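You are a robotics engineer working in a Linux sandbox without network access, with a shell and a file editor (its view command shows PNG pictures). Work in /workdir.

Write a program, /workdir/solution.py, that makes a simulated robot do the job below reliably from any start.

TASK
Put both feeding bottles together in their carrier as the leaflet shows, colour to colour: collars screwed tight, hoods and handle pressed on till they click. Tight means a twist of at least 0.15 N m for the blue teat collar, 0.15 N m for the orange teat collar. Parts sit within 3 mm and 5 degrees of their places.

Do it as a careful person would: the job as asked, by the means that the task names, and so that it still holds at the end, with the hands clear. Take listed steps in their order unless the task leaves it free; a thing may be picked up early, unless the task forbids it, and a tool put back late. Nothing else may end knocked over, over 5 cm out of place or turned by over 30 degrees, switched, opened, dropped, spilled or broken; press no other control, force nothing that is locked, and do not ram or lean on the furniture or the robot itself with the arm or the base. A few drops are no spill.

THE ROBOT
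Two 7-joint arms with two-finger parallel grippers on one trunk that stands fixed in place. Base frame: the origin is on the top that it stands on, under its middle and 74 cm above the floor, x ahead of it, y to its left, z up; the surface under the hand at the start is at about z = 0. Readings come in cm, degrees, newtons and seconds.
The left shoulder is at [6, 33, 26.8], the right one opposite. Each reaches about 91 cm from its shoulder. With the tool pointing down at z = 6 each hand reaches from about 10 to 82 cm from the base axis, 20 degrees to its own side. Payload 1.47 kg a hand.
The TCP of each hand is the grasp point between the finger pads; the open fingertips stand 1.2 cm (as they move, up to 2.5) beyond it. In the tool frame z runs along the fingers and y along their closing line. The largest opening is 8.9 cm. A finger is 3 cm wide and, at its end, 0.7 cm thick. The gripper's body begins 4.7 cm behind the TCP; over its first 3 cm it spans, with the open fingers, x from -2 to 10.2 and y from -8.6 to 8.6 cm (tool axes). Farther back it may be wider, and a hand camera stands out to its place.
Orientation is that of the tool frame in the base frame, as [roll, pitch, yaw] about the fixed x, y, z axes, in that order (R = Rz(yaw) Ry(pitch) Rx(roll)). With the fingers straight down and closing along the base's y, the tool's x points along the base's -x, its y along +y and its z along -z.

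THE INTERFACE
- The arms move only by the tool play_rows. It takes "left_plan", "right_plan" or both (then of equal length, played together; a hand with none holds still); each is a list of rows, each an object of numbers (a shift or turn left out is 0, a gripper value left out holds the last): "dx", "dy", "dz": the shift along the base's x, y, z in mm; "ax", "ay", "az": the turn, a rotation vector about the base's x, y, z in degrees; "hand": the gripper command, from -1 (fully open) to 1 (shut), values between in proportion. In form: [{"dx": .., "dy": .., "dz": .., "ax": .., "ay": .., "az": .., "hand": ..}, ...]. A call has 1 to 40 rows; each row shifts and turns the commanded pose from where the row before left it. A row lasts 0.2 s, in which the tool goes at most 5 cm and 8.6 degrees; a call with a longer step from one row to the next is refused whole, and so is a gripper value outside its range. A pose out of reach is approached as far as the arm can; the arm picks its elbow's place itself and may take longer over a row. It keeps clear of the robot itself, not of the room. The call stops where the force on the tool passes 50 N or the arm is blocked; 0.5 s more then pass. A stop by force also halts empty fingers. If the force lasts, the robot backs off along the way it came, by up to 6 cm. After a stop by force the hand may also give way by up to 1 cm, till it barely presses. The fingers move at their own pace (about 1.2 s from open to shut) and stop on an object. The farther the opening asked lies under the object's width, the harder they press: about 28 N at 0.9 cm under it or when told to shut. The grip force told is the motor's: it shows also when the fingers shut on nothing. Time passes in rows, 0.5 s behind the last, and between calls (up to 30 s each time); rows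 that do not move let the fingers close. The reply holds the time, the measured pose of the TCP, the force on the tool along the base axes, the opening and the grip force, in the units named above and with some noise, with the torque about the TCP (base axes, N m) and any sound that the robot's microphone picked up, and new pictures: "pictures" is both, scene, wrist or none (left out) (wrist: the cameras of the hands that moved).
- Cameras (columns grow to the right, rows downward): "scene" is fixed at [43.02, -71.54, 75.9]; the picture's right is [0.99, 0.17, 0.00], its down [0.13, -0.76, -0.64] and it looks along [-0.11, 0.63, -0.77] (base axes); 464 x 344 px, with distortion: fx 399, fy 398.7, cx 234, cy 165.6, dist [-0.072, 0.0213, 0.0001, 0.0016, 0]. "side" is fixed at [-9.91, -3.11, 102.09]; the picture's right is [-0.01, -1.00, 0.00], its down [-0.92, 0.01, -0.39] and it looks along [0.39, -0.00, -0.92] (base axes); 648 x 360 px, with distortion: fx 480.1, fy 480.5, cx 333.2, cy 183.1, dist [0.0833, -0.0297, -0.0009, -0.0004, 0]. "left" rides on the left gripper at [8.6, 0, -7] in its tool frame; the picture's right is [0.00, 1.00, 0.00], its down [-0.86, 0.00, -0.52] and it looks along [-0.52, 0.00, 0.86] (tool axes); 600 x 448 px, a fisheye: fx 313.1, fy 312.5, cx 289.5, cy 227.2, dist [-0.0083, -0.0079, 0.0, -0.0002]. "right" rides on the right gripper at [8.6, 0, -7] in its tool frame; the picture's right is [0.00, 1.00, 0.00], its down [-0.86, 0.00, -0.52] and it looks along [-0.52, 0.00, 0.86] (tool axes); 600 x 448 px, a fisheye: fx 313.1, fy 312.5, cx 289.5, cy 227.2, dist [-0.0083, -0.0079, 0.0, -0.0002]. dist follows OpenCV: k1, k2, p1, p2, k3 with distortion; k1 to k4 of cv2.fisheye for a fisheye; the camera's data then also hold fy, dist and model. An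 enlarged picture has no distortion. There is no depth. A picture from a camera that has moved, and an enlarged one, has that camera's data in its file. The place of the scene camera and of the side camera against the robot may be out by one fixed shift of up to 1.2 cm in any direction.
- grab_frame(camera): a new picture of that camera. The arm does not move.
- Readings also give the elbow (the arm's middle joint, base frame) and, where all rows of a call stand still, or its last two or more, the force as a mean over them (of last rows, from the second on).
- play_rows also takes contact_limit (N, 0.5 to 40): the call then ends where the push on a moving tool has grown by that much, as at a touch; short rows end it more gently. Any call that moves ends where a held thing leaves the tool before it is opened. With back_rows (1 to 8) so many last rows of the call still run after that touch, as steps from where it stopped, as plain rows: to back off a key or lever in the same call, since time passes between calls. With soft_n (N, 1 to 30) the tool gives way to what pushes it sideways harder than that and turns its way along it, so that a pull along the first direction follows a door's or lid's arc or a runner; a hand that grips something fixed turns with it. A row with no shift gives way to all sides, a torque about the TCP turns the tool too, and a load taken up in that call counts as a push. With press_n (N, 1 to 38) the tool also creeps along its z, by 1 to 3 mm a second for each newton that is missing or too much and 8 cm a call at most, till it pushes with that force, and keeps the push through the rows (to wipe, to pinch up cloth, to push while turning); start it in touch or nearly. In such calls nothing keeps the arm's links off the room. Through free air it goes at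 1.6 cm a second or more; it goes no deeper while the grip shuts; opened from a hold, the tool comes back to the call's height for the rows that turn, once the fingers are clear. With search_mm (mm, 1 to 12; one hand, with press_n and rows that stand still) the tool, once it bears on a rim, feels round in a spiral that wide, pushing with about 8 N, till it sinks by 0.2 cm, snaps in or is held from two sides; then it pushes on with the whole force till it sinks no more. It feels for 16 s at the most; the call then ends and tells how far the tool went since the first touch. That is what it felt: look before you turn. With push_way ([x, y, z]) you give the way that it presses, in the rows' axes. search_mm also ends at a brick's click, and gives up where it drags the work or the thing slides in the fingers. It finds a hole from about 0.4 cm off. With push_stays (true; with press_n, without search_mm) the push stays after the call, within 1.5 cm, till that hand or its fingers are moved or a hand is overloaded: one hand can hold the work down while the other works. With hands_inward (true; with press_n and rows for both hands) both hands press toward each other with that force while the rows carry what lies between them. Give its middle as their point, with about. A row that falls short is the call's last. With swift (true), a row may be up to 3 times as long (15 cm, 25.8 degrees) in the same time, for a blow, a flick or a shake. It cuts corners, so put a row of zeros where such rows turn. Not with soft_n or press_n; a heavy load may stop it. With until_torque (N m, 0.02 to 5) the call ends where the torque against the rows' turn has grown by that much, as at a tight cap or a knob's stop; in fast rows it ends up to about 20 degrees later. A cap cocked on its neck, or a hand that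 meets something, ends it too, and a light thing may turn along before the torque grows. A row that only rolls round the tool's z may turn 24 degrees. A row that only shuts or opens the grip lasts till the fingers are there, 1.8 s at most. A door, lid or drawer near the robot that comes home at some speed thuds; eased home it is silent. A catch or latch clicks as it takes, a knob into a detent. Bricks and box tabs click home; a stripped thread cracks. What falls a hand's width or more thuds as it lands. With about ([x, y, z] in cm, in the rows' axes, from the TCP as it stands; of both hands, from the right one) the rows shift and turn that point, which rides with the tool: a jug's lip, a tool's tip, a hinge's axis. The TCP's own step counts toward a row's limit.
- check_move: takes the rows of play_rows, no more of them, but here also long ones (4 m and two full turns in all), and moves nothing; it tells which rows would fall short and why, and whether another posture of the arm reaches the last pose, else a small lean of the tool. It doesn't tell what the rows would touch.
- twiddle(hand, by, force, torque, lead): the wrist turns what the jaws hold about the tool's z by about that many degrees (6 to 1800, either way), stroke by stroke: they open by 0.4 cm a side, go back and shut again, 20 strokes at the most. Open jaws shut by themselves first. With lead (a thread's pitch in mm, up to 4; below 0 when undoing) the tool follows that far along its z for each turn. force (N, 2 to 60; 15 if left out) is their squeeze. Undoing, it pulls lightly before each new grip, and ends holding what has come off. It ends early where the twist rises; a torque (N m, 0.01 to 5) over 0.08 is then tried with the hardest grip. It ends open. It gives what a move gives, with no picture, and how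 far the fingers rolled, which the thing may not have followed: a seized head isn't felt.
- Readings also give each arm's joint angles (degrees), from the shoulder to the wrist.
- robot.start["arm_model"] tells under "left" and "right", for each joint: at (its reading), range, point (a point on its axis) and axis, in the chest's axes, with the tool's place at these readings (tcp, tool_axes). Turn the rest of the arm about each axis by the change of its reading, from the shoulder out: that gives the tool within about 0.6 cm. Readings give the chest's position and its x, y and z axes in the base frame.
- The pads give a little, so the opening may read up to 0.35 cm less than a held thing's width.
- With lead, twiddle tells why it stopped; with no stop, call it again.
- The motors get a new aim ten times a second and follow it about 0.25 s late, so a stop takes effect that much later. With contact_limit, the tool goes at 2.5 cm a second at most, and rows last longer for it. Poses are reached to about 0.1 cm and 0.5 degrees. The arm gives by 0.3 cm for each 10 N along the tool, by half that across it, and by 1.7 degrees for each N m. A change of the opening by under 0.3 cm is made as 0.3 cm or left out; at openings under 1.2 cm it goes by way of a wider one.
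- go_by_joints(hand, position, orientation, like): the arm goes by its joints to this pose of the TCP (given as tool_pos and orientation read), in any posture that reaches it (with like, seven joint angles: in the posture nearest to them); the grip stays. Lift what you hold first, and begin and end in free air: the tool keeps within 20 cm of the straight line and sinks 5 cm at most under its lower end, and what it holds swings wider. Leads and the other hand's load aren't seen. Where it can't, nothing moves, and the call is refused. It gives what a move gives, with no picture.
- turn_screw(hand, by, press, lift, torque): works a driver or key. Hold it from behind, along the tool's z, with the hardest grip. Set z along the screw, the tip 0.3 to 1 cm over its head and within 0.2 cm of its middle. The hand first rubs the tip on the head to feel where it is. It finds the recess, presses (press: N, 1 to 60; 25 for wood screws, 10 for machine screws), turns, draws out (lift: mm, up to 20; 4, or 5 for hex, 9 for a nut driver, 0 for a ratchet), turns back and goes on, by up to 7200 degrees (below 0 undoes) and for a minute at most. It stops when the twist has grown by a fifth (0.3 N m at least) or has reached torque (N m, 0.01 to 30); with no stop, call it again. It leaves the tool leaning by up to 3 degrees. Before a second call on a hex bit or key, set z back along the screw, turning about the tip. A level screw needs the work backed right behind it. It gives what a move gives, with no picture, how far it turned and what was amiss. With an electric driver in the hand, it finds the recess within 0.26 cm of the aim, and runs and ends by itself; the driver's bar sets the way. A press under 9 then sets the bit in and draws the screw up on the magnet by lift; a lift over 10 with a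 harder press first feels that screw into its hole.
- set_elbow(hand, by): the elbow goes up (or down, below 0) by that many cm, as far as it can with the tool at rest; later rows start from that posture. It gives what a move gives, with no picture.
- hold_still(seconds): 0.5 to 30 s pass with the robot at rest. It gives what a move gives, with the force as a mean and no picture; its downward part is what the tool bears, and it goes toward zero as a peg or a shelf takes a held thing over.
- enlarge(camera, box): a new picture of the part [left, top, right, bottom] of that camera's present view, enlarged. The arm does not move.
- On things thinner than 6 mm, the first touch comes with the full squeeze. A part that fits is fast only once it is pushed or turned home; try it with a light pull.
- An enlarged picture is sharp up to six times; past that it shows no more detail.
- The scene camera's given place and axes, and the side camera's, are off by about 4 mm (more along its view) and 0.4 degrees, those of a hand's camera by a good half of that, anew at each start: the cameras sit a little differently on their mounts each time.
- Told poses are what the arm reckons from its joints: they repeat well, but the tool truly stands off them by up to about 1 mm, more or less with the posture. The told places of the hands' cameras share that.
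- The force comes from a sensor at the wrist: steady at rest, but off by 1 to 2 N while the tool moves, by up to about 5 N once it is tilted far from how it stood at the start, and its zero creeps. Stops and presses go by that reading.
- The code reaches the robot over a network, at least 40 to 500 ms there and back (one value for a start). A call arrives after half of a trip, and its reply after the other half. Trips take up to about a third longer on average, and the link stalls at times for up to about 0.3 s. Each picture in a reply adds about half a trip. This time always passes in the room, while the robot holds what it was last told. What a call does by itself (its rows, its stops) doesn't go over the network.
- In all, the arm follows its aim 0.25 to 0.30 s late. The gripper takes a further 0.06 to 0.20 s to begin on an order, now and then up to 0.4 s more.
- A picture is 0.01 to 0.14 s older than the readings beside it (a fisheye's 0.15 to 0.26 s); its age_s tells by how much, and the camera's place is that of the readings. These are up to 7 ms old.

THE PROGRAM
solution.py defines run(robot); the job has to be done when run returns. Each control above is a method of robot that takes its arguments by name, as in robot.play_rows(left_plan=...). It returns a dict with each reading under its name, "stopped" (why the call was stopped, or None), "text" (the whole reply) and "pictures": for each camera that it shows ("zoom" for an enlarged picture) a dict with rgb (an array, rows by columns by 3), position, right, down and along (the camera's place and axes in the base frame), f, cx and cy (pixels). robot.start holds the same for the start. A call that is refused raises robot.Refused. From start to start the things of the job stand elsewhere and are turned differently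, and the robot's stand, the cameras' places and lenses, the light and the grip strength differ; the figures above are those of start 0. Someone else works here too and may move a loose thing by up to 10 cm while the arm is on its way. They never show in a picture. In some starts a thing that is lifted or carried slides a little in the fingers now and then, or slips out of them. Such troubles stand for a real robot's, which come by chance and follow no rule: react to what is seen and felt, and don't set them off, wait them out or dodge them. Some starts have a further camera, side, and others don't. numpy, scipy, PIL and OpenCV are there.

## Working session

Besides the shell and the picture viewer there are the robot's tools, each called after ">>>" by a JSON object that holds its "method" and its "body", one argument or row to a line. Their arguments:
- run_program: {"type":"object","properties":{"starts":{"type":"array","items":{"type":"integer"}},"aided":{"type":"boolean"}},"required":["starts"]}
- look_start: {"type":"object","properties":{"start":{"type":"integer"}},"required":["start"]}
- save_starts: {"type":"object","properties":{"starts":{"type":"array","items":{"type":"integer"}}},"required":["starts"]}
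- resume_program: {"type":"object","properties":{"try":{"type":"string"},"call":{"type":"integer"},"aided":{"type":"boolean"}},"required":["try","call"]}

Start 0 reads:
time_s: 0.0
left_tool_pos: [42.44, 18.47, 28.48]
left_orientation: [-180.0, 0.0, -179.9]
left_ft_force: [0.0, 0.0, 0.0]
left_torque: [0.0, 0.0, 0.0]
left_grip_width: 8.88
left_grasp_force: 0.0
left_joint angles: [38.8, -17.2, -15.0, 124.6, -4.6, 72.1, -154.1]
left_elbow: [3.9, 36.51, 56.3]
right_tool_pos: [43.71, -15.27, 27.61]
right_orientation: [-180.0, 0.0, 180.0]
right_ft_force: [0.0, 0.0, 0.0]
right_torque: [0.0, 0.0, 0.0]
right_grip_width: 8.88
right_grasp_force: 0.0
right_joint angles: [83.3, -19.8, -51.1, 120.9, -16.1, 72.5, -141.2]
right_elbow: [9.31, -40.2, 55.51]
chest position: [0.02, 0.01, 26.8]
chest axes: [[1.0, 0.0004, 0.0], [-0.0004, 1.0, 0.0], [0.0, 0.0, 1.0]]
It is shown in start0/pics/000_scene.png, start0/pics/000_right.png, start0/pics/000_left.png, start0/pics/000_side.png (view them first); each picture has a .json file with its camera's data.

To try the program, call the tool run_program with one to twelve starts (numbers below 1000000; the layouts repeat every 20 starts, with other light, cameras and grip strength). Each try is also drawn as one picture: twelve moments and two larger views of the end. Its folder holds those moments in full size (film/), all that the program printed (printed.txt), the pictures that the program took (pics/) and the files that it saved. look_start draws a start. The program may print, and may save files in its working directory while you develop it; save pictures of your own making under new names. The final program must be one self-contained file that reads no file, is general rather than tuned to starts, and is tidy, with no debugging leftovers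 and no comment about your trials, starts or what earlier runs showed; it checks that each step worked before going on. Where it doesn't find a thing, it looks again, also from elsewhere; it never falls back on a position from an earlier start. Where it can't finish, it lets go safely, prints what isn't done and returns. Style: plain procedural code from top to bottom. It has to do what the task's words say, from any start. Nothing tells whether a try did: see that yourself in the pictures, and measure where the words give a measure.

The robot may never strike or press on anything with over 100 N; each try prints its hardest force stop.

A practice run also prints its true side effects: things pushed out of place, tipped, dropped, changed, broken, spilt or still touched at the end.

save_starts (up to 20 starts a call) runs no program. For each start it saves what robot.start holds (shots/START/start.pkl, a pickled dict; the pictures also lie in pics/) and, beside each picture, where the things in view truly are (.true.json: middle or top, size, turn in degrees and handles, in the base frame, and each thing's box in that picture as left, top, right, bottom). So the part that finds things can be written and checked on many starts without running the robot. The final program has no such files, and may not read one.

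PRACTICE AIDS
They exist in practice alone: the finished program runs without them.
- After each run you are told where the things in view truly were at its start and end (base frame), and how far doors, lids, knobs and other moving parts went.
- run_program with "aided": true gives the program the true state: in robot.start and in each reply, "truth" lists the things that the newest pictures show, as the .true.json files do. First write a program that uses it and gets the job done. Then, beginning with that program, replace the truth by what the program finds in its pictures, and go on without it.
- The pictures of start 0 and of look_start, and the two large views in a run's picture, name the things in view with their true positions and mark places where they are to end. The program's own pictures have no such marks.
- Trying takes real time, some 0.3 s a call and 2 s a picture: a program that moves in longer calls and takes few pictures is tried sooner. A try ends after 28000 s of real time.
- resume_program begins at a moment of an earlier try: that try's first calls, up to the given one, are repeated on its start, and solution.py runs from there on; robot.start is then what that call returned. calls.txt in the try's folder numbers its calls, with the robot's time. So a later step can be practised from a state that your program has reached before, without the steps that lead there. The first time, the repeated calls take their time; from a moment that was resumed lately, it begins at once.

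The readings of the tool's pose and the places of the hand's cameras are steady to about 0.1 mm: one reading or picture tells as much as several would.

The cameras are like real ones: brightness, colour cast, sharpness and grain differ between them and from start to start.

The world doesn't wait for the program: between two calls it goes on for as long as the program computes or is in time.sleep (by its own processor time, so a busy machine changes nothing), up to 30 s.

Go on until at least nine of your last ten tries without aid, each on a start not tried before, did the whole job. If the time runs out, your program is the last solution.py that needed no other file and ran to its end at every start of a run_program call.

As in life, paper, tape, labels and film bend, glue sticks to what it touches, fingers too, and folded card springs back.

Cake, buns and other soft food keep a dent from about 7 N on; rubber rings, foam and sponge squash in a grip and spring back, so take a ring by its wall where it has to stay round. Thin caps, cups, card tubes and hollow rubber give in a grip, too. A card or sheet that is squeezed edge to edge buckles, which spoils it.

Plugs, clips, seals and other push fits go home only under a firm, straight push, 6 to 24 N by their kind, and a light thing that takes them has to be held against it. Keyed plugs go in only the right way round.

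```bash
cd /workdir; ls -laR . | head -60; cat start0/pics/*.json | head -200; nproc; free -g; python3 -V; pip list 2>/dev/null
```

```text
.:
total 16
drwxr-xr-x  4 agent agent 4096 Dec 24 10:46 .
drwxr-xr-x 22 root  root  4096 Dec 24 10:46 ..
drwxr-xr-x  2 agent agent 4096 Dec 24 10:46 pics
drwxr-xr-x  3 agent agent 4096 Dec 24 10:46 start0

./pics:
total 8
drwxr-xr-x 2 agent agent 4096 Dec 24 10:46 .
drwxr-xr-x 4 agent agent 4096 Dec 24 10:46 ..

./start0:
total 12
drwxr-xr-x 3 agent agent 4096 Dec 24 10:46 .
drwxr-xr-x 4 agent agent 4096 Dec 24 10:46 ..
drwxr-xr-x 2 agent agent 4096 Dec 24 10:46 pics

./start0/pics:
total 1336
drwxr-xr-x 2 agent agent   4096 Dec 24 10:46 .
drwxr-xr-x 3 agent agent   4096 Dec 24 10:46 ..
-rw-r--r-- 1 agent agent    268 Jan  1  1970 000_left.json
-rw-r--r-- 1 agent agent 383220 Jan  1  1970 000_left.png
-rw-r--r-- 1 agent agent    268 Jan  1  1970 000_right.json
-rw-r--r-- 1 agent agent 396053 Jan  1  1970 000_right.png
-rw-r--r-- 1 agent agent    270 Jan  1  1970 000_scene.json
-rw-r--r-- 1 agent agent 231210 Jan  1  1970 000_scene.png
-rw-r--r-- 1 agent agent    274 Jan  1  1970 000_side.json
-rw-r--r-- 1 agent agent 326438 Jan  1  1970 000_side.png
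{"position": [33.93, 18.47, 35.44], "right": [-0.0005, 1.0, -0.0001], "down": [0.8556, 0.0006, 0.5176], "along": [0.5176, 0.0001, -0.8556], "f": 313.1, "cx": 289.5, "cy": 227.2, "fy": 312.5, "dist": [-0.0083, -0.0079, 0.0, -0.0002], "model": "fisheye", "age_s": 0.229}{"position": [35.15, -15.25, 34.59], "right": [0.0008, 1.0, 0.0002], "down": [0.8555, -0.0008, 0.5179], "along": [0.5179, -0.0003, -0.8555], "f": 313.1, "cx": 289.5, "cy": 227.2, "fy": 312.5, "dist": [-0.0083, -0.0079, 0.0, -0.0002], "model": "fisheye", "age_s": 0.25}{"position": [43.02, -71.54, 75.9], "right": [0.9857, 0.1688, 0.0], "down": [0.1302, -0.7605, -0.6361], "along": [-0.1073, 0.627, -0.7716], "f": 399.0, "cx": 234.0, "cy": 165.6, "fy": 398.7, "dist": [-0.072, 0.0213, 0.0001, 0.0016, 0], "model": "radial", "age_s": 0.105}{"position": [-9.91, -3.11, 102.09], "right": [-0.0091, -1.0, 0.0], "down": [-0.9201, 0.0083, -0.3915], "along": [0.3915, -0.0035, -0.9202], "f": 480.1, "cx": 333.2, "cy": 183.1, "fy": 480.5, "dist": [0.0833, -0.0297, -0.0009, -0.0004, 0], "model": "radial", "age_s": 0.094}2
               total        used        free      shared  buff/cache   available
Mem:               3           0           3           0           0           3
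Swap:              0           0           0
Python 3.13.15
```

View /workdir/start0/pics/000_scene.png

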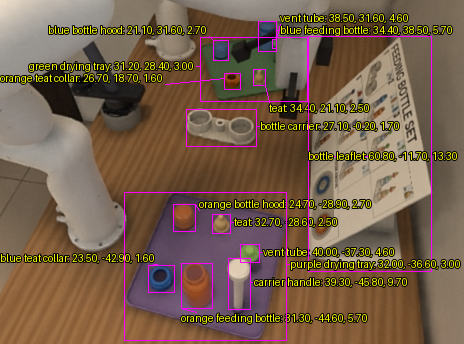

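View /workdir/start0/pics/000_right.png

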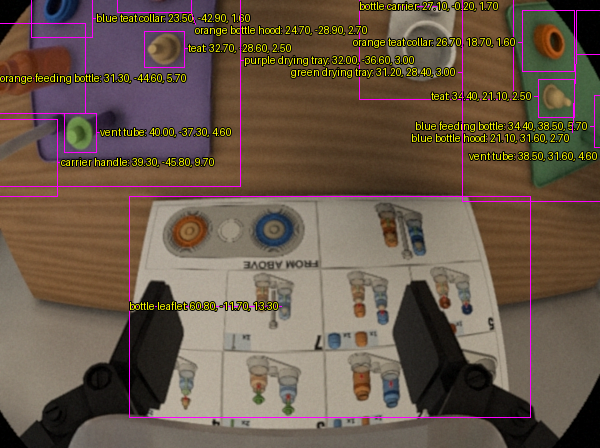

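View /workdir/start0/pics/000_left.png

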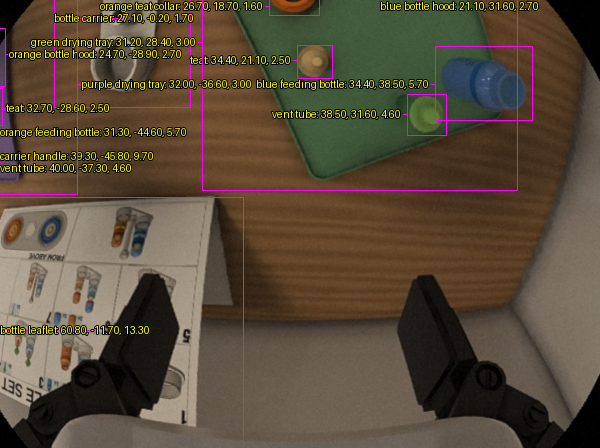

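View /workdir/start0/pics/000_side.png

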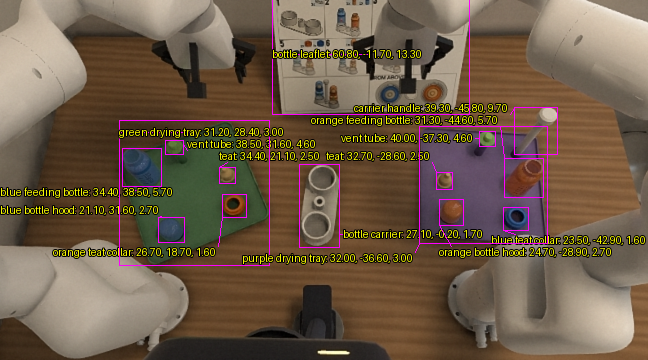

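>>> {"method": "save_starts", "body": {
  "starts": [0,1,2,3,4,5,6,7,8,9,10,11,12,13,14,15,16,17,18,19]
}}

```text
shots/0: start.pkl, pics/000_scene.true.json, pics/000_right.true.json, pics/000_left.true.json, pics/000_side.true.json
shots/1: start.pkl, pics/000_scene.true.json, pics/000_right.true.json, pics/000_left.true.json, pics/000_side.true.json
shots/2: start.pkl, pics/000_scene.true.json, pics/000_right.true.json, pics/000_left.true.json, pics/000_side.true.json
shots/3: start.pkl, pics/000_scene.true.json, pics/000_right.true.json, pics/000_left.true.json, pics/000_side.true.json
shots/4: start.pkl, pics/000_scene.true.json, pics/000_right.true.json, pics/000_left.true.json, pics/000_side.true.json
shots/5: start.pkl, pics/000_scene.true.json, pics/000_right.true.json, pics/000_left.true.json, pics/000_side.true.json
shots/6: start.pkl, pics/000_scene.true.json, pics/000_right.true.json, pics/000_left.true.json, pics/000_side.true.json
shots/7: start.pkl, pics/000_scene.true.json, pics/000_right.true.json, pics/000_left.true.json, pics/000_side.true.json
shots/8: start.pkl, pics/000_scene.true.json, pics/000_right.true.json, pics/000_left.true.json, pics/000_side.true.json
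shots/9: start.pkl, pics/000_scene.true.json, pics/000_right.true.json, pics/000_left.true.json, pics/000_side.true.json
shots/10: start.pkl, pics/000_scene.true.json, pics/000_right.true.json, pics/000_left.true.json, pics/000_side.true.json
shots/11: start.pkl, pics/000_scene.true.json, pics/000_right.true.json, pics/000_left.true.json, pics/000_side.true.json
shots/12: start.pkl, pics/000_scene.true.json, pics/000_right.true.json, pics/000_left.true.json, pics/000_side.true.json
shots/13: start.pkl, pics/000_scene.true.json, pics/000_right.true.json, pics/000_left.true.json, pics/000_side.true.json
shots/14: start.pkl, pics/000_scene.true.json, pics/000_right.true.json, pics/000_left.true.json, pics/000_side.true.json
shots/15: start.pkl, pics/000_scene.true.json, pics/000_right.true.json, pics/000_left.true.json, pics/000_side.true.json
shots/16: start.pkl, pics/000_scene.true.json, pics/000_right.true.json, pics/000_left.true.json, pics/000_side.true.json
shots/17: start.pkl, pics/000_scene.true.json, pics/000_right.true.json, pics/000_left.true.json, pics/000_side.true.json
shots/18: start.pkl, pics/000_scene.true.json, pics/000_right.true.json, pics/000_left.true.json, pics/000_side.true.json
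shots/19: start.pkl, pics/000_scene.true.json, pics/000_right.true.json, pics/000_left.true.json, pics/000_side.true.json
```

>>> {"method": "look_start", "body": {
  "start": 1
}}

```text
time_s: 0.0
left_tool_pos: [44.09, 34.23, 24.5]
left_orientation: [-180.0, 0.0, -179.9]
left_ft_force: [0.0, 0.0, 0.0]
left_torque: [0.0, 0.0, 0.0]
left_grip_width: 8.88
left_grasp_force: 0.0
left_joint angles: [63.1, -33.6, -54.6, 130.6, -28.2, 72.6, -157.3]
left_elbow: [3.6, 47.1, 52.9]
right_tool_pos: [45.65, -7.51, 26.96]
right_orientation: [-180.0, 0.0, -179.9]
right_ft_force: [0.0, 0.0, 0.0]
right_torque: [0.0, 0.0, 0.0]
right_grip_width: 8.88
right_grasp_force: 0.1
right_joint angles: [28.7, -1.0, 4.0, 111.2, 0.1, 69.8, -147.4]
right_elbow: [10.0, -30.38, 56.21]
chest position: [0.0, 0.01, 26.79]
chest axes: [[1.0, 0.0004, 0.0], [-0.0004, 1.0, 0.0], [0.0, 0.0, 1.0]]
pictures: runs/002_start1/pics/000_scene.png, runs/002_start1/pics/000_right.png, runs/002_start1/pics/000_left.png, runs/002_start1/pics/000_side.png
```

```bash
cd /workdir; ls shots/0 shots/0/pics runs/*; cat shots/0/pics/000_scene.true.json; echo; python3 -c "
import pickle
s=pickle.load(open('shots/0/start.pkl','rb'))
for k,v in s.items():
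    if k=='pictures':
        for c,p in v.items(): print(c,{a:(b.shape if a=='rgb' else b) for a,b in p.items()})
    else: print(k,v)
"; python3 -c "import numpy,scipy,cv2,PIL;print(numpy.__version__,scipy.__version__,cv2.__version__,PIL.__version__)"; python3 -c "import matplotlib" ; python3 -c "import torch"; python3 -c "import sklearn"; which gcc g++ cc
```

```text
runs/002_start1:
pics

shots/0:
pics
start.pkl

shots/0/pics:
000_left.json
000_left.png
000_left.true.json
000_right.json
000_right.png
000_right.true.json
000_scene.json
000_scene.png
000_scene.true.json
000_side.json
000_side.png
000_side.true.json
{"time_s": 0.0, "things": [{"name": "bottle carrier", "centre": [27.1, -0.2, 1.7], "size": [18.8, 7.6, 3.4], "yaw": -7.0, "tilt": 0, "foot_top_z": [0.0, 3.4], "box": [186, 109, 256, 146]}, {"name": "blue feeding bottle", "centre": [34.4, 38.5, 5.7], "size": [5.2, 5.2, 10.6], "yaw": -66.0, "tilt": 0, "foot_top_z": [0.4, 11.0], "box": [258, 21, 276, 51]}, {"name": "vent tube", "centre": [38.5, 31.6, 4.6], "size": [3.6, 3.6, 7.8], "yaw": 114.0, "tilt": 0, "foot_top_z": [0.7, 8.5], "box": [272, 39, 276, 48]}, {"name": "teat", "centre": [34.4, 21.1, 2.5], "size": [3.6, 3.6, 4.1], "yaw": 114.0, "tilt": 0, "foot_top_z": [0.4, 4.5], "box": [253, 69, 265, 85]}, {"name": "orange feeding bottle", "centre": [31.3, -44.6, 5.7], "size": [5.2, 5.2, 10.6], "yaw": -95.0, "tilt": 0, "foot_top_z": [0.4, 11.0], "box": [181, 263, 212, 308]}, {"name": "vent tube", "centre": [40.0, -37.3, 4.6], "size": [3.6, 3.6, 7.8], "yaw": 85.0, "tilt": 0, "foot_top_z": [0.7, 8.5], "box": [240, 244, 259, 262]}, {"name": "teat", "centre": [32.7, -28.6, 2.5], "size": [3.6, 3.6, 4.1], "yaw": 85.0, "tilt": 0, "foot_top_z": [0.4, 4.5], "box": [212, 214, 230, 233]}, {"name": "blue teat collar", "centre":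 [23.5, -42.9, 1.6], "size": [4.8, 4.8, 2.4], "yaw": 85.0, "tilt": 0, "foot_top_z": [0.4, 2.8], "box": [148, 265, 174, 292]}, {"name": "blue bottle hood", "centre": [21.1, 31.6, 2.7], "size": [4.6, 4.6, 4.7], "yaw": 114.0, "tilt": 0, "foot_top_z": [0.4, 5.1], "box": [213, 40, 228, 60]}, {"name": "orange teat collar", "centre": [26.7, 18.7, 1.6], "size": [4.8, 4.8, 2.4], "yaw": 114.0, "tilt": 0, "foot_top_z": [0.4, 2.8], "box": [224, 73, 240, 89]}, {"name": "orange bottle hood", "centre": [24.7, -28.9, 2.7], "size": [4.6, 4.6, 4.7], "yaw": 85.0, "tilt": 0, "foot_top_z": [0.4, 5.1], "box": [173, 204, 195, 231]}, {"name": "carrier handle", "centre": [39.3, -45.8, 9.7], "size": [3.4, 3.4, 18.2], "yaw": 85.0, "tilt": 0, "foot_top_z": [0.6, 18.8], "box": [228, 258, 250, 309]}, {"name": "bottle leaflet", "centre": [60.8, -11.7, 13.3], "size": [42.0, 19.3, 26.5], "yaw": -89.0, "tilt": 0, "foot_top_z": [0.0, 26.5], "box": [308, 36, 431, 271]}, {"name": "green drying tray", "centre": [31.2, 28.4, 3.0], "size": [27.0, 27.0, 5.9], "yaw": -66.0, "tilt": 0, "foot_top_z": [0.0, 5.9], "box": [200, 37, 307, 101]}, {"name": "purple drying tray", "centre": [32.0, -36.6, 3.0], "size": [27.0, 27.0, 5.9], "yaw": -95.0, "tilt": 0, "foot_top_z": [0.0, 5.9], "box": [124, 192, 286, 340]}]}
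stopped None
text time_s: 0.0
left_tool_pos: [42.44, 18.47, 28.48]
left_orientation: [-180.0, 0.0, -179.9]
left_ft_force: [0.0, 0.0, 0.0]
left_torque: [0.0, 0.0, 0.0]
left_grip_width: 8.88
left_grasp_force: 0.0
left_joint angles: [38.8, -17.2, -15.0, 124.6, -4.6, 72.1, -154.1]
left_elbow: [3.9, 36.51, 56.3]
right_tool_pos: [43.71, -15.27, 27.61]
right_orientation: [-180.0, 0.0, 180.0]
right_ft_force: [0.0, 0.0, 0.0]
right_torque: [0.0, 0.0, 0.0]
right_grip_width: 8.88
right_grasp_force: 0.0
right_joint angles: [83.3, -19.8, -51.1, 120.9, -16.1, 72.5, -141.2]
right_elbow: [9.31, -40.2, 55.51]
chest position: [0.02, 0.01, 26.8]
chest axes: [[1.0, 0.0004, 0.0], [-0.0004, 1.0, 0.0], [0.0, 0.0, 1.0]]
time_s 0.0
left_tool_pos [42.44, 18.47, 28.48]
left_orientation [-180.0, 0.0, -179.9]
left_ft_force [0.0, 0.0, 0.0]
left_torque [0.0, 0.0, 0.0]
left_grip_width 8.88
left_grasp_force 0.0
left_joint angles [38.8, -17.2, -15.0, 124.6, -4.6, 72.1, -154.1]
left_elbow [3.9, 36.51, 56.3]
right_tool_pos [43.71, -15.27, 27.61]
right_orientation [-180.0, 0.0, 180.0]
right_ft_force [0.0, 0.0, 0.0]
right_torque [0.0, 0.0, 0.0]
right_grip_width 8.88
right_grasp_force 0.0
right_joint angles [83.3, -19.8, -51.1, 120.9, -16.1, 72.5, -141.2]
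right_elbow [9.31, -40.2, 55.51]
chest position [0.02, 0.01, 26.8]
chest axes [[1.0, 0.0004, 0.0], [-0.0004, 1.0, 0.0], [0.0, 0.0, 1.0]]
scene {'position': array([ 43.02, -71.54,  75.9 ]), 'right': array([0.9857, 0.1688, 0.    ]), 'down': array([ 0.1302, -0.7605, -0.6361]), 'along': array([-0.1073,  0.627 , -0.7716]), 'f': 399.0, 'cx': 234.0, 'cy': 165.6, 'fy': 398.7, 'dist': array([-0.072 ,  0.0213,  0.0001,  0.0016,  0.    ]), 'model': 'radial', 'age_s': 0.105, 'rgb': (344, 464, 3)}
right {'position': array([ 35.15, -15.25,  34.59]), 'right': array([8.e-04, 1.e+00, 2.e-04]), 'down': array([ 8.555e-01, -8.000e-04,  5.179e-01]), 'along': array([ 5.179e-01, -3.000e-04, -8.555e-01]), 'f': 313.1, 'cx': 289.5, 'cy': 227.2, 'fy': 312.5, 'dist': array([-0.0083, -0.0079,  0.    , -0.0002]), 'model': 'fisheye', 'age_s': 0.25, 'rgb': (448, 600, 3)}
left {'position': array([33.93, 18.47, 35.44]), 'right': array([-5.e-04,  1.e+00, -1.e-04]), 'down': array([8.556e-01, 6.000e-04, 5.176e-01]), 'along': array([ 5.176e-01,  1.000e-04, -8.556e-01]), 'f': 313.1, 'cx': 289.5, 'cy': 227.2, 'fy': 312.5, 'dist': array([-0.0083, -0.0079,  0.    , -0.0002]), 'model': 'fisheye', 'age_s': 0.229, 'rgb': (448, 600, 3)}
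side {'position': array([ -9.91,  -3.11, 102.09]), 'right': array([-0.0091, -1.    ,  0.    ]), 'down': array([-0.9201,  0.0083, -0.3915]), 'along': array([ 0.3915, -0.0035, -0.9202]), 'f': 480.1, 'cx': 333.2, 'cy': 183.1, 'fy': 480.5, 'dist': array([ 0.0833, -0.0297, -0.0009, -0.0004,  0.    ]), 'model': 'radial', 'age_s': 0.094, 'rgb': (360, 648, 3)}
arm_model {'left': {'at': [38.82, -17.21, -15.03, 124.57, -4.61, 72.14, -154.07], 'range': [[-175.0, 175.0], [-116.0, 118.0], [-175.0, 175.0], [-3.0, 181.0], [-175.0, 175.0], [-95.0, 178.0], [-175.0, 175.0]], 'point': [[6.0, 33.0, 0.0], [6.0, 33.0, 0.0], [-0.75, 38.43, 27.99], [3.87, 36.46, 29.49], [35.61, 21.77, 26.34], [35.61, 21.77, 26.34], [42.45, 18.46, 16.64]], 'axis': [[0.0, 0.0, -1.0], [0.6269, 0.7791, 0.0], [0.2305, -0.1855, -0.9552], [0.4124, 0.9078, -0.0767], [-0.8565, 0.4151, 0.3067], [0.436, 0.9, -0.0003], [0.0002, 0.0002, 1.0]], 'slides': [False, False, False, False, False, False, False], 'tcp': [42.45, 18.45, 1.66], 'tool_axes': [[-1.0, -0.0013, 0.0002], [-0.0013, 1.0, -0.0002], [-0.0002, -0.0002, -1.0]]}, 'right': {'at': [83.29, -19.79, -51.11, 120.88, -16.06, 72.52, -141.17], 'range': [[-175.0, 175.0], [-116.0, 118.0], [-175.0, 175.0], [-3.0, 181.0], [-175.0, 175.0], [-95.0, 178.0], [-175.0, 175.0]], 'point': [[6.0, -33.0, 0.0], [6.0, -33.0, 0.0], [4.84, -42.85, 27.57], [9.26, -40.25, 28.69], [37.8, -20.03, 25.5], [37.8, -20.03, 25.5], [43.72, -15.27, 15.8]], 'axis': [[0.0, 0.0, 1.0], [-0.9932, 0.1168, 0.0], [-0.0396, -0.3363, 0.9409], [-0.5379, 0.8007, 0.2636], [0.743, 0.5981, -0.3005], [-0.6271, 0.7789, -0.0002], [0.0001, -0.0002, -1.0]], 'slides': [False, False, False, False, False, False, False], 'tcp': [43.72, -15.27, 0.82], 'tool_axes': [[-1.0, -0.0002, -0.0001], [-0.0002, 1.0, -0.0002], [0.0001, -0.0002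, -1.0]]}}
2.3.5 1.16.1 4.12.0 12.3.0Traceback (most recent call last):
  File "<string>", line 1, in <module>
    import matplotlib
ModuleNotFoundError: No module named 'matplotlib'
Traceback (most recent call last):
  File "<string>", line 1, in <module>
    import torch
ModuleNotFoundError: No module named 'torch'
Traceback (most recent call last):
  File "<string>", line 1, in <module>
    import sklearn
ModuleNotFoundError: No module named 'sklearn'
which: no gcc in (/usr/local/sbin:/usr/local/bin:/usr/sbin:/usr/bin:/sbin:/bin)
which: no g++ in (/usr/local/sbin:/usr/local/bin:/usr/sbin:/usr/bin:/sbin:/bin)
which: no cc in (/usr/local/sbin:/usr/local/bin:/usr/sbin:/usr/bin:/sbin:/bin)
```

View /workdir/runs/002_start1/pics/000_scene.png

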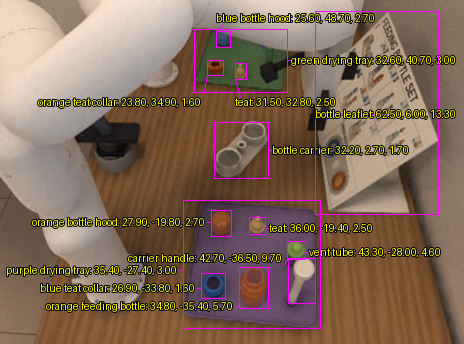

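```bash
cd /workdir; mkdir -p tmp; cat > tmp/tab.py <<'E'
import json,glob,pickle,numpy as np,cv2
for s in range(20):
    th={}
    for c in ['scene','side','left','right']:
        try: d=json.load(open(f'shots/{s}/pics/000_{c}.true.json'))
        except: continue
        for t in d['things']: th[(t['name'],tuple(t['centre']))]=t
    st=pickle.load(open(f'shots/{s}/start.pkl','rb'))
    print('== start',s,list(st['pictures']),st['left_tool_pos'],st['right_tool_pos'],st['chest position'], st['pictures']['scene']['position'], st['pictures']['scene']['rgb'].shape, st['pictures']['left']['f'])
    if s in (1,2,3,7,12):
      for k in sorted(th): t=th[k]; print('   ',t['name'],t['centre'],t['size'],t['yaw'],t['foot_top_z'])
    else:
      print('   ',[(t['name'][:8],t['centre'][:2],t['yaw']) for t in th.values() if 'tray' in t['name'] or t['name'] in('bottle carrier','bottle leaflet')])
ims=[]
for s in range(20):
    im=cv2.imread(f'shots/{s}/pics/000_side.png'); im=cv2.resize(im,(486,270)); cv2.putText(im,str(s),(5,20),0,0.7,(0,255,255),2); ims.append(im)
cv2.imwrite('tmp/m_side.png',np.vstack([np.hstack(ims[i*4:i*4+4]) for i in range(5)]))
E
python3 tmp/tab.py
```

```text
== start 0 ['scene', 'right', 'left', 'side'] [42.44, 18.47, 28.48] [43.71, -15.27, 27.61] [0.02, 0.01, 26.8] [ 43.02 -71.54  75.9 ] (344, 464, 3) 313.1
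    [('bottle c', [27.1, -0.2], -7.0), ('bottle l', [60.8, -11.7], -89.0), ('green dr', [31.2, 28.4], -66.0), ('purple d', [32.0, -36.6], -95.0)]
== start 1 ['scene', 'right', 'left', 'side'] [44.09, 34.23, 24.5] [45.65, -7.51, 26.96] [0.0, 0.01, 26.79] [ 31.35 -61.96  80.56] (344, 464, 3) 313.1
    blue bottle hood [25.6, 48.7, 2.7] [4.6, 4.6, 4.7] 82.0 [0.4, 5.1]
    blue feeding bottle [40.6, 47.7, 5.7] [5.2, 5.2, 10.6] -98.0 [0.4, 11.0]
    blue teat collar [26.9, -33.8, 1.6] [4.8, 4.8, 2.4] 86.0 [0.4, 2.8]
    bottle carrier [32.2, 2.7, 1.7] [18.8, 7.6, 3.4] 56.0 [0.0, 3.4]
    bottle leaflet [62.5, 6.0, 13.3] [42.0, 19.3, 26.5] -90.0 [0.0, 26.5]
    carrier handle [42.7, -36.5, 9.7] [3.4, 3.4, 18.2] 86.0 [0.6, 18.8]
    green drying tray [32.6, 40.7, 3.0] [27.0, 27.0, 5.9] -98.0 [0.0, 5.9]
    orange bottle hood [27.9, -19.8, 2.7] [4.6, 4.6, 4.7] 86.0 [0.4, 5.1]
    orange feeding bottle [34.8, -35.4, 5.7] [5.2, 5.2, 10.6] -94.0 [0.4, 11.0]
    orange teat collar [23.8, 34.9, 1.6] [4.8, 4.8, 2.4] 82.0 [0.4, 2.8]
    purple drying tray [35.4, -27.4, 3.0] [27.0, 27.0, 5.9] -94.0 [0.0, 5.9]
    teat [31.5, 32.8, 2.5] [3.6, 3.6, 4.1] 82.0 [0.4, 4.5]
    teat [36.0, -19.4, 2.5] [3.6, 3.6, 4.1] 86.0 [0.4, 4.5]
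    vent tube [40.5, 39.7, 4.6] [3.6, 3.6, 7.8] 82.0 [0.7, 8.5]
    vent tube [43.3, -28.0, 4.6] [3.6, 3.6, 7.8] 86.0 [0.7, 8.5]
== start 2 ['scene', 'right', 'left', 'side'] [42.56, 18.31, 28.88] [37.48, -11.35, 30.88] [0.01, 0.02, 26.8] [ 31.   -64.68  80.13] (344, 464, 3) 313.1
    blue bottle hood [21.8, 34.2, 2.7] [4.6, 4.6, 4.7] 117.0 [0.4, 5.1]
    blue feeding bottle [34.7, 41.8, 5.7] [5.2, 5.2, 10.6] -63.0 [0.4, 11.0]
    blue teat collar [25.7, -35.8, 1.6] [4.8, 4.8, 2.4] 78.0 [0.4, 2.8]
    bottle carrier [38.8, -2.6, 1.7] [18.8, 7.6, 3.4] -22.0 [0.0, 3.4]
    bottle leaflet [62.5, 1.0, 13.3] [42.0, 19.3, 26.5] -90.0 [0.0, 26.5]
    carrier handle [41.0, -40.5, 9.7] [3.4, 3.4, 18.2] 78.0 [0.6, 18.8]
    green drying tray [32.0, 31.5, 3.0] [27.0, 27.0, 5.9] -63.0 [0.0, 5.9]
    orange bottle hood [28.5, -22.1, 2.7] [4.6, 4.6, 4.7] 78.0 [0.4, 5.1]
    orange feeding bottle [33.3, -38.4, 5.7] [5.2, 5.2, 10.6] -102.0 [0.4, 11.0]
    orange teat collar [28.0, 21.7, 1.6] [4.8, 4.8, 2.4] 117.0 [0.4, 2.8]
    purple drying tray [34.9, -30.5, 3.0] [27.0, 27.0, 5.9] -102.0 [0.0, 5.9]
    teat [35.6, 24.4, 2.5] [3.6, 3.6, 4.1] 117.0 [0.4, 4.5]
    teat [36.5, -22.7, 2.5] [3.6, 3.6, 4.1] 78.0 [0.4, 4.5]
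    vent tube [39.2, 35.1, 4.6] [3.6, 3.6, 7.8] 117.0 [0.7, 8.5]
    vent tube [42.7, -32.1, 4.6] [3.6, 3.6, 7.8] 78.0 [0.7, 8.5]
== start 3 ['scene', 'right', 'left', 'side'] [39.12, 42.96, 34.64] [38.96, 3.62, 28.1] [-0.01, 0.01, 26.8] [  41.41 -130.2   100.69] (344, 464, 3) 313.1
    blue bottle hood [24.7, 51.8, 2.7] [4.6, 4.6, 4.7] 102.0 [0.4, 5.1]
    blue feeding bottle [39.2, 55.8, 5.7] [5.2, 5.2, 10.6] -78.0 [0.4, 11.0]
    blue teat collar [24.9, -27.8, 1.6] [4.8, 4.8, 2.4] 89.0 [0.4, 2.8]
    bottle carrier [32.4, 13.3, 1.7] [18.8, 7.6, 3.4] -4.0 [0.0, 3.4]
    bottle leaflet [62.4, 12.6, 13.3] [42.0, 19.3, 26.5] -89.0 [0.0, 26.5]
    carrier handle [40.9, -29.6, 9.7] [3.4, 3.4, 18.2] 89.0 [0.6, 18.8]
    green drying tray [34.0, 46.6, 3.0] [27.0, 27.0, 5.9] -78.0 [0.0, 5.9]
    orange bottle hood [25.1, -13.8, 2.7] [4.6, 4.6, 4.7] 89.0 [0.4, 5.1]
    orange feeding bottle [32.9, -28.9, 5.7] [5.2, 5.2, 10.6] -91.0 [0.4, 11.0]
    orange teat collar [27.6, 38.1, 1.6] [4.8, 4.8, 2.4] 102.0 [0.4, 2.8]
    purple drying tray [33.0, -20.9, 3.0] [27.0, 27.0, 5.9] -91.0 [0.0, 5.9]
    teat [33.1, -12.9, 2.5] [3.6, 3.6, 4.1] 89.0 [0.4, 4.5]
    teat [35.6, 38.7, 2.5] [3.6, 3.6, 4.1] 102.0 [0.4, 4.5]
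    vent tube [41.0, -21.1, 4.6] [3.6, 3.6, 7.8] 89.0 [0.7, 8.5]
    vent tube [41.8, 48.2, 4.6] [3.6, 3.6, 7.8] 102.0 [0.7, 8.5]
== start 4 ['scene', 'right', 'left', 'side'] [37.31, 35.22, 31.1] [53.31, -3.28, 29.47] [0.0, 0.01, 26.81] [ -61.95 -102.56  117.02] (344, 464, 3) 313.1
    [('bottle c', [24.5, 5.6], 125.0), ('bottle l', [57.5, 1.0], -90.0), ('green dr', [29.9, 34.1], -100.0)]
== start 5 ['scene', 'right', 'left', 'side'] [36.17, 15.07, 34.71] [44.07, -14.14, 26.17] [-0.0, -0.01, 26.8] [ 28.27 -83.16  61.37] (344, 464, 3) 313.1
    [('bottle c', [38.7, -7.9], -29.0), ('bottle l', [62.5, -4.0], -90.0), ('purple d', [33.7, -36.0], -99.0), ('green dr', [35.9, 30.0], -99.0)]
== start 6 ['scene', 'right', 'left', 'side'] [33.54, 20.23, 34.86] [38.9, -5.12, 30.44] [-0.01, -0.03, 26.82] [ 13.37 -64.98  69.98] (344, 464, 3) 313.1
    [('bottle c', [31.7, 2.6], -22.0), ('bottle l', [61.3, 4.2], -88.0), ('green dr', [33.0, 31.1], -104.0), ('purple d', [31.8, -25.8], -88.0)]
== start 7 ['scene', 'right', 'left', 'side'] [38.43, 35.44, 31.01] [39.02, 3.15, 31.71] [-0.0, 0.0, 26.8] [ 46.88 -65.78  63.48] (344, 464, 3) 313.1
    blue bottle hood [23.0, 49.7, 2.7] [4.6, 4.6, 4.7] 82.0 [0.4, 5.1]
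    blue feeding bottle [38.0, 48.5, 5.7] [5.2, 5.2, 10.6] -98.0 [0.4, 11.0]
    blue teat collar [19.8, -31.3, 1.6] [4.8, 4.8, 2.4] 88.0 [0.4, 2.8]
    bottle carrier [27.7, 1.2, 1.7] [18.8, 7.6, 3.4] 86.0 [0.0, 3.4]
    bottle leaflet [56.0, 1.9, 13.3] [42.0, 19.3, 26.5] -91.0 [0.0, 26.5]
    carrier handle [35.8, -33.5, 9.7] [3.4, 3.4, 18.2] 88.0 [0.6, 18.8]
    green drying tray [29.9, 41.6, 3.0] [27.0, 27.0, 5.9] -98.0 [0.0, 5.9]
    orange bottle hood [20.4, -17.3, 2.7] [4.6, 4.6, 4.7] 88.0 [0.4, 5.1]
    orange feeding bottle [27.8, -32.7, 5.7] [5.2, 5.2, 10.6] -92.0 [0.4, 11.0]
    orange teat collar [21.0, 35.8, 1.6] [4.8, 4.8, 2.4] 82.0 [0.4, 2.8]
    purple drying tray [28.1, -24.7, 3.0] [27.0, 27.0, 5.9] -92.0 [0.0, 5.9]
    teat [28.4, -16.7, 2.5] [3.6, 3.6, 4.1] 88.0 [0.4, 4.5]
    teat [28.8, 33.7, 2.5] [3.6, 3.6, 4.1] 82.0 [0.4, 4.5]
    vent tube [36.1, -25.0, 4.6] [3.6, 3.6, 7.8] 88.0 [0.7, 8.5]
    vent tube [37.9, 40.5, 4.6] [3.6, 3.6, 7.8] 82.0 [0.7, 8.5]
== start 8 ['scene', 'right', 'left', 'side'] [38.23, 50.52, 33.15] [46.27, -1.33, 32.16] [-0.01, 0.01, 26.79] [-22.17 -74.38 154.1 ] (344, 464, 3) 313.1
    [('bottle c', [27.8, 9.7], 95.0), ('bottle l', [62.5, 6.0], -90.0), ('green dr', [34.9, 39.0], -102.0), ('purple d', [34.2, -23.4], -73.0)]
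== start 9 ['scene', 'right', 'left', 'side'] [45.68, 44.99, 28.46] [46.07, -4.55, 26.39] [0.0, -0.01, 26.79] [-8.99 -0.15 77.73] (344, 464, 3) 313.1
    [('bottle c', [28.9, 6.8], 139.0), ('bottle l', [55.8, 7.8], -86.0), ('green dr', [28.2, 35.0], -89.0), ('purple d', [28.8, -32.6], -96.0)]
== start 10 ['scene', 'right', 'left', 'side'] [55.57, 35.02, 24.88] [37.01, -12.77, 32.96] [0.0, 0.01, 26.81] [ 2.26 48.14 88.12] (344, 464, 3) 313.1
    [('bottle c', [30.4, -2.4], -37.0), ('green dr', [34.7, 31.0], -94.0), ('bottle l', [60.6, -7.4], -93.0), ('purple d', [32.8, -29.4], -80.0)]
== start 11 ['scene', 'right', 'left', 'side'] [47.92, 36.86, 24.84] [38.47, -7.25, 30.15] [-0.0, -0.01, 26.8] [  0.52 -72.06  65.99] (344, 464, 3) 313.1
    [('bottle c', [33.6, 2.4], 95.0), ('green dr', [32.8, 33.8], -96.0), ('bottle l', [60.7, 3.6], -89.0), ('purple d', [32.9, -31.4], -95.0)]
== start 12 ['scene', 'right', 'left', 'side'] [27.89, 41.03, 27.44] [46.23, 2.29, 31.46] [0.0, -0.0, 26.8] [ 27.62 -69.13  66.3 ] (344, 464, 3) 313.1
    blue bottle hood [23.2, 46.7, 2.7] [4.6, 4.6, 4.7] 92.0 [0.4, 5.1]
    blue feeding bottle [38.2, 48.2, 5.7] [5.2, 5.2, 10.6] -88.0 [0.4, 11.0]
    blue teat collar [24.2, -29.8, 1.6] [4.8, 4.8, 2.4] 80.0 [0.4, 2.8]
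    bottle carrier [35.3, 19.7, 1.7] [18.8, 7.6, 3.4] 178.0 [0.0, 3.4]
    bottle leaflet [62.6, 11.4, 13.3] [42.0, 19.3, 26.5] -90.0 [0.0, 26.5]
    carrier handle [39.6, -34.2, 9.7] [3.4, 3.4, 18.2] 80.0 [0.6, 18.8]
    green drying tray [31.4, 40.0, 3.0] [27.0, 27.0, 5.9] -88.0 [0.0, 5.9]
    orange bottle hood [26.7, -16.0, 2.7] [4.6, 4.6, 4.7] 80.0 [0.4, 5.1]
    orange feeding bottle [31.9, -32.2, 5.7] [5.2, 5.2, 10.6] -100.0 [0.4, 11.0]
    orange teat collar [23.6, 32.8, 1.6] [4.8, 4.8, 2.4] 92.0 [0.4, 2.8]
    purple drying tray [33.3, -24.3, 3.0] [27.0, 27.0, 5.9] -100.0 [0.0, 5.9]
    teat [31.6, 32.0, 2.5] [3.6, 3.6, 4.1] 92.0 [0.4, 4.5]
    teat [34.8, -16.5, 2.5] [3.6, 3.6, 4.1] 80.0 [0.4, 4.5]
    vent tube [39.4, 40.2, 4.6] [3.6, 3.6, 7.8] 92.0 [0.7, 8.5]
    vent tube [41.2, -25.8, 4.6] [3.6, 3.6, 7.8] 80.0 [0.7, 8.5]
== start 13 ['scene', 'right', 'left', 'side'] [36.2, 28.9, 35.1] [38.01, -9.5, 29.98] [0.01, 0.01, 26.8] [ 21.51 -75.44  68.18] (344, 464, 3) 313.1
    [('bottle c', [23.6, 3.0], -166.0), ('bottle l', [57.5, 1.0], -90.0), ('green dr', [29.3, 31.3], -86.0), ('purple d', [30.4, -31.6], -101.0)]
== start 14 ['scene', 'right', 'left', 'side'] [42.67, 32.1, 29.78] [37.4, -11.63, 34.69] [0.01, -0.01, 26.81] [ 23.33 -68.6   74.74] (344, 464, 3) 313.1
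    [('bottle c', [35.9, -2.3], -159.0), ('green dr', [32.4, 35.8], -83.0), ('bottle l', [61.4, 7.6], -87.0), ('purple d', [33.5, -30.2], -95.0)]
== start 15 ['scene', 'right', 'left', 'side'] [38.12, 9.01, 32.21] [39.25, -24.54, 33.22] [0.02, -0.01, 26.8] [-18.45  30.    87.09] (344, 464, 3) 313.1
    [('bottle c', [22.6, -7.0], -22.0), ('bottle l', [57.5, -9.0], -90.0), ('green dr', [27.9, 19.3], -101.0), ('purple d', [28.9, -41.2], -73.0)]
== start 16 ['scene', 'right', 'left', 'side'] [36.77, 13.48, 33.98] [35.74, -16.07, 34.17] [0.0, 0.01, 26.8] [ 11.21 -78.17  70.23] (344, 464, 3) 313.1
    [('bottle c', [29.7, -3.8], 8.0), ('green dr', [32.6, 27.2], -65.0), ('bottle l', [62.3, -4.5], -89.0), ('purple d', [35.1, -37.7], -100.0)]
== start 17 ['scene', 'right', 'left', 'side'] [42.46, 18.45, 26.69] [44.04, -14.27, 25.95] [-0.01, -0.01, 26.8] [36.84 49.73 92.51] (344, 464, 3) 313.1
    [('bottle c', [26.7, -4.3], -23.0), ('bottle l', [61.9, -5.0], -88.0), ('green dr', [33.3, 30.6], -105.0), ('purple d', [33.4, -32.9], -75.0)]
== start 18 ['scene', 'right', 'left', 'side'] [42.58, 38.32, 27.47] [38.97, -3.15, 28.85] [-0.01, 0.0, 26.81] [-8.68  0.31 78.02] (344, 464, 3) 313.1
    [('bottle c', [27.7, 0.6], -33.0), ('green dr', [31.4, 38.2], -84.0), ('bottle l', [61.5, 2.5], -91.0), ('purple d', [34.5, -28.7], -81.0)]
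== start 19 ['scene', 'right', 'left', 'side'] [39.39, 24.38, 31.85] [38.79, -5.51, 30.75] [-0.0, -0.0, 26.79] [ 61.53 -35.16  91.45] (344, 464, 3) 313.1
    [('bottle c', [35.5, -2.8], -161.0), ('bottle l', [58.9, -1.2], -84.0), ('green dr', [34.1, 37.0], -93.0), ('purple d', [31.9, -29.1], -91.0)]
```

View /workdir/tmp/m_side.png

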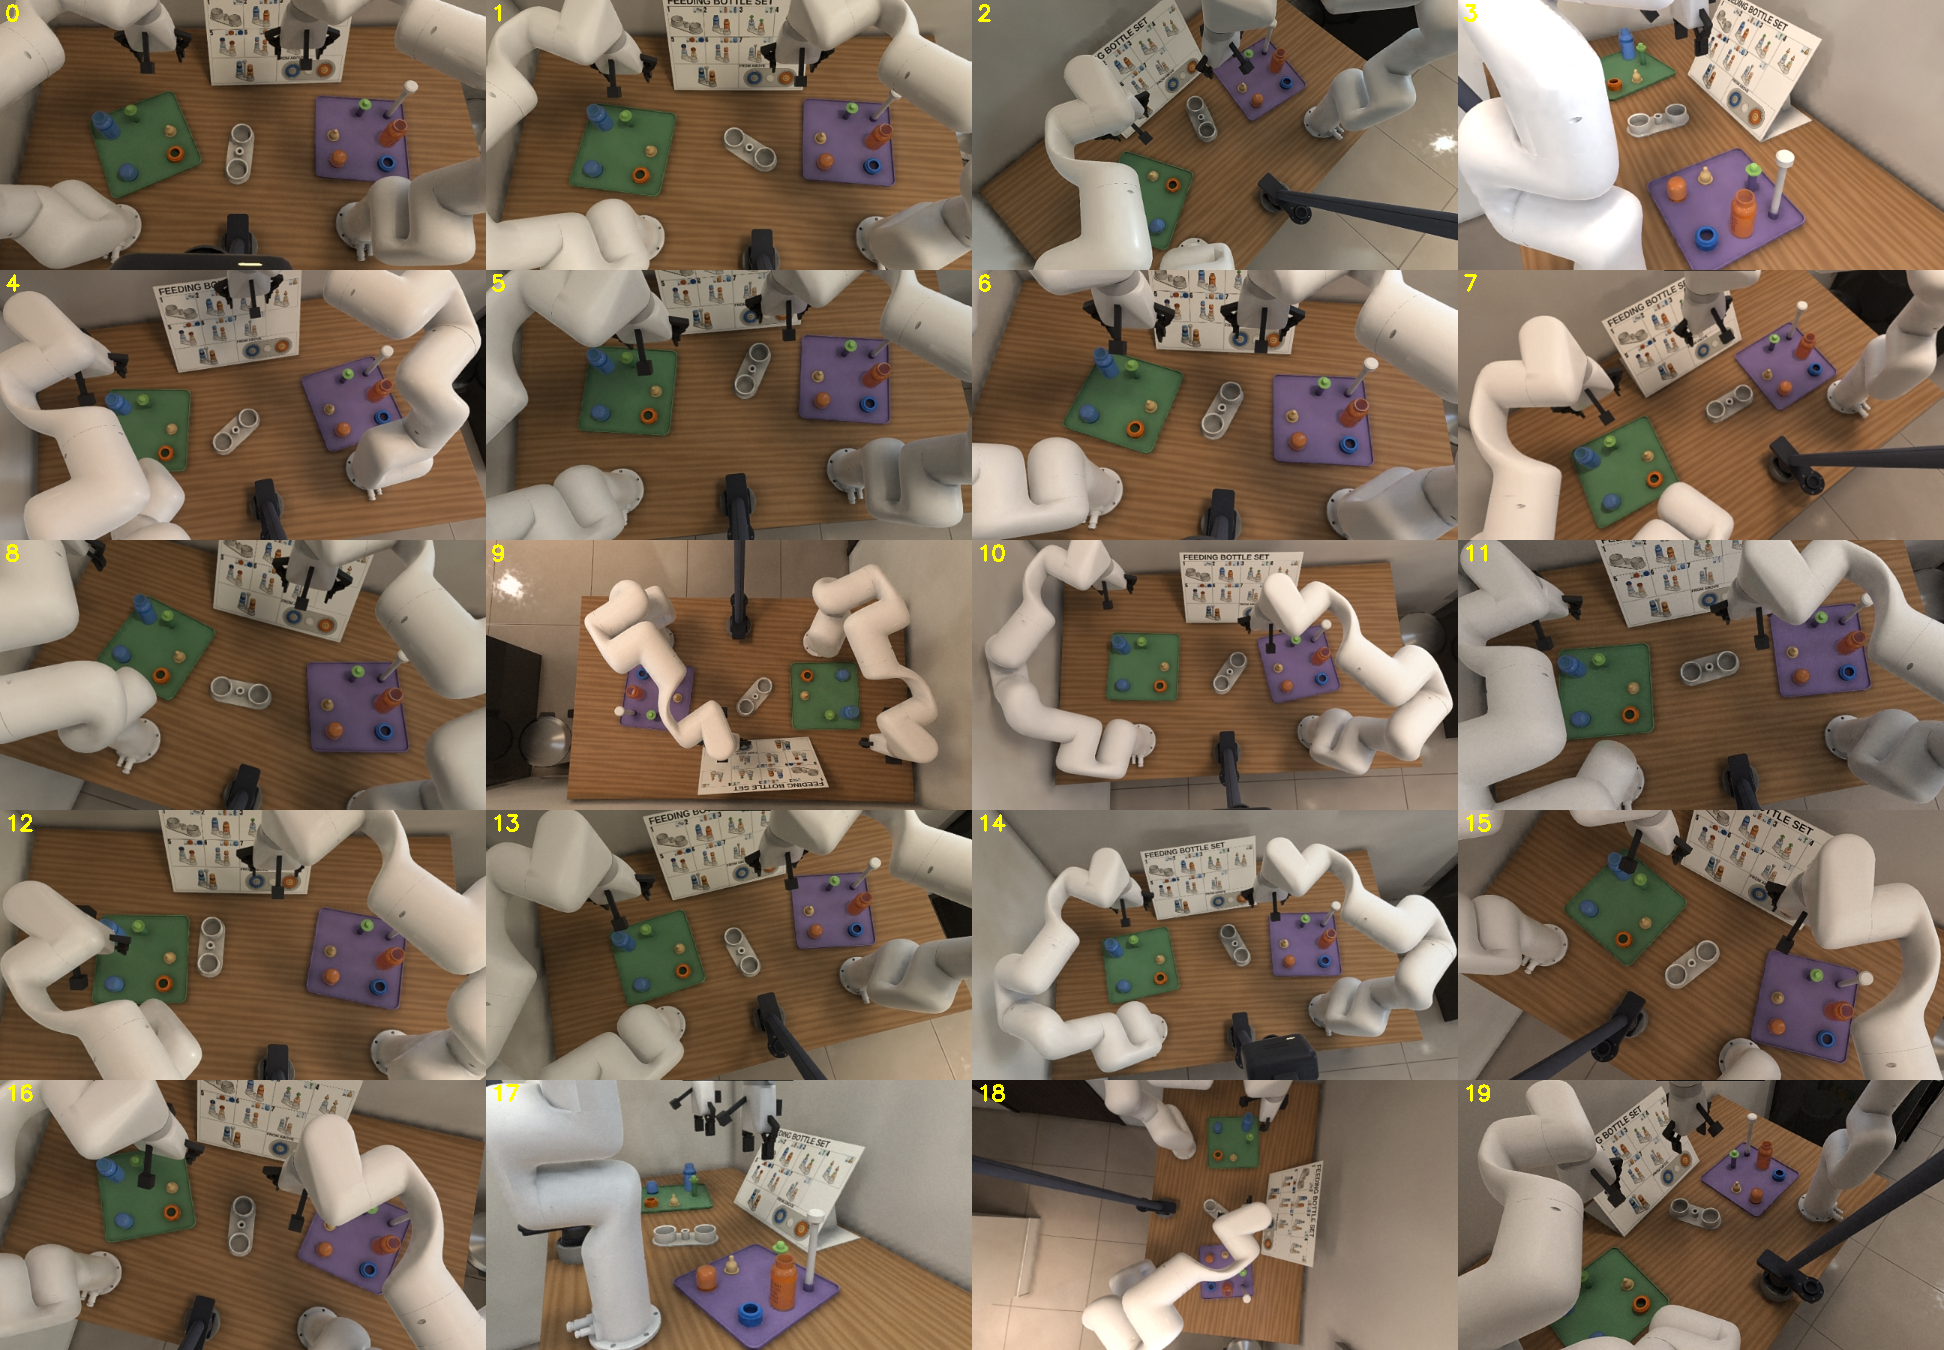

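```bash
cd /workdir; cat > solution.py <<'E'
import numpy as np, cv2, pickle
from scipy.spatial.transform import Rotation as Rot
def save(n,p): cv2.imwrite(n+'.png',p['rgb'][:,:,::-1])
def pose(r,h): return np.array(r[h+'_tool_pos']), Rot.from_euler('xyz',r[h+'_orientation'],degrees=True)
def rows(r,h,p,R):
    p0,R0=pose(r,h); d=(np.array(p)-p0)*10; w=(R*R0.inv()).as_rotvec(degrees=True)
    n=int(max(np.linalg.norm(d)/45,np.linalg.norm(w)/8))+1
    return [dict(dx=d[0]/n,dy=d[1]/n,dz=d[2]/n,ax=w[0]/n,ay=w[1]/n,az=w[2]/n)]*n+[{}]*2
def run(robot):
    r=robot.start
    D=Rot.from_euler('xyz',[180,0,180],degrees=True)
    r=robot.play_rows(left_plan=rows(r,'left',[35,35,35],D))
    print(r['text']); print(list(r))
    R=Rot.from_euler('y',-25,degrees=True)*D
    r=robot.play_rows(right_plan=rows(r,'right',[40,-12,38],R),pictures='both')
    print(r['text'])
    for c,p in r['pictures'].items(): save('a_'+c,p)
    for i,b in enumerate([[130,60,330,210],[270,60,470,210],[130,170,330,320],[270,170,470,320]]):
        z=robot.enlarge(camera='right',box=b); save('z%d'%i,z['pictures']['zoom']); print({k:(v.shape if k=='rgb' else v) for k,v in z['pictures']['zoom'].items()}, z['time_s'] if 'time_s' in z else list(z))
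    r=robot.play_rows(right_plan=rows(r,'right',[30,-45,40],D),pictures='both')
    z=robot.enlarge(camera='side',box=[270,0,470,120]); save('zs',z['pictures']['zoom'])
    z=robot.enlarge(camera='scene',box=[300,30,440,270]); save('zc',z['pictures']['zoom'])
E
```

```text
(no output)
```

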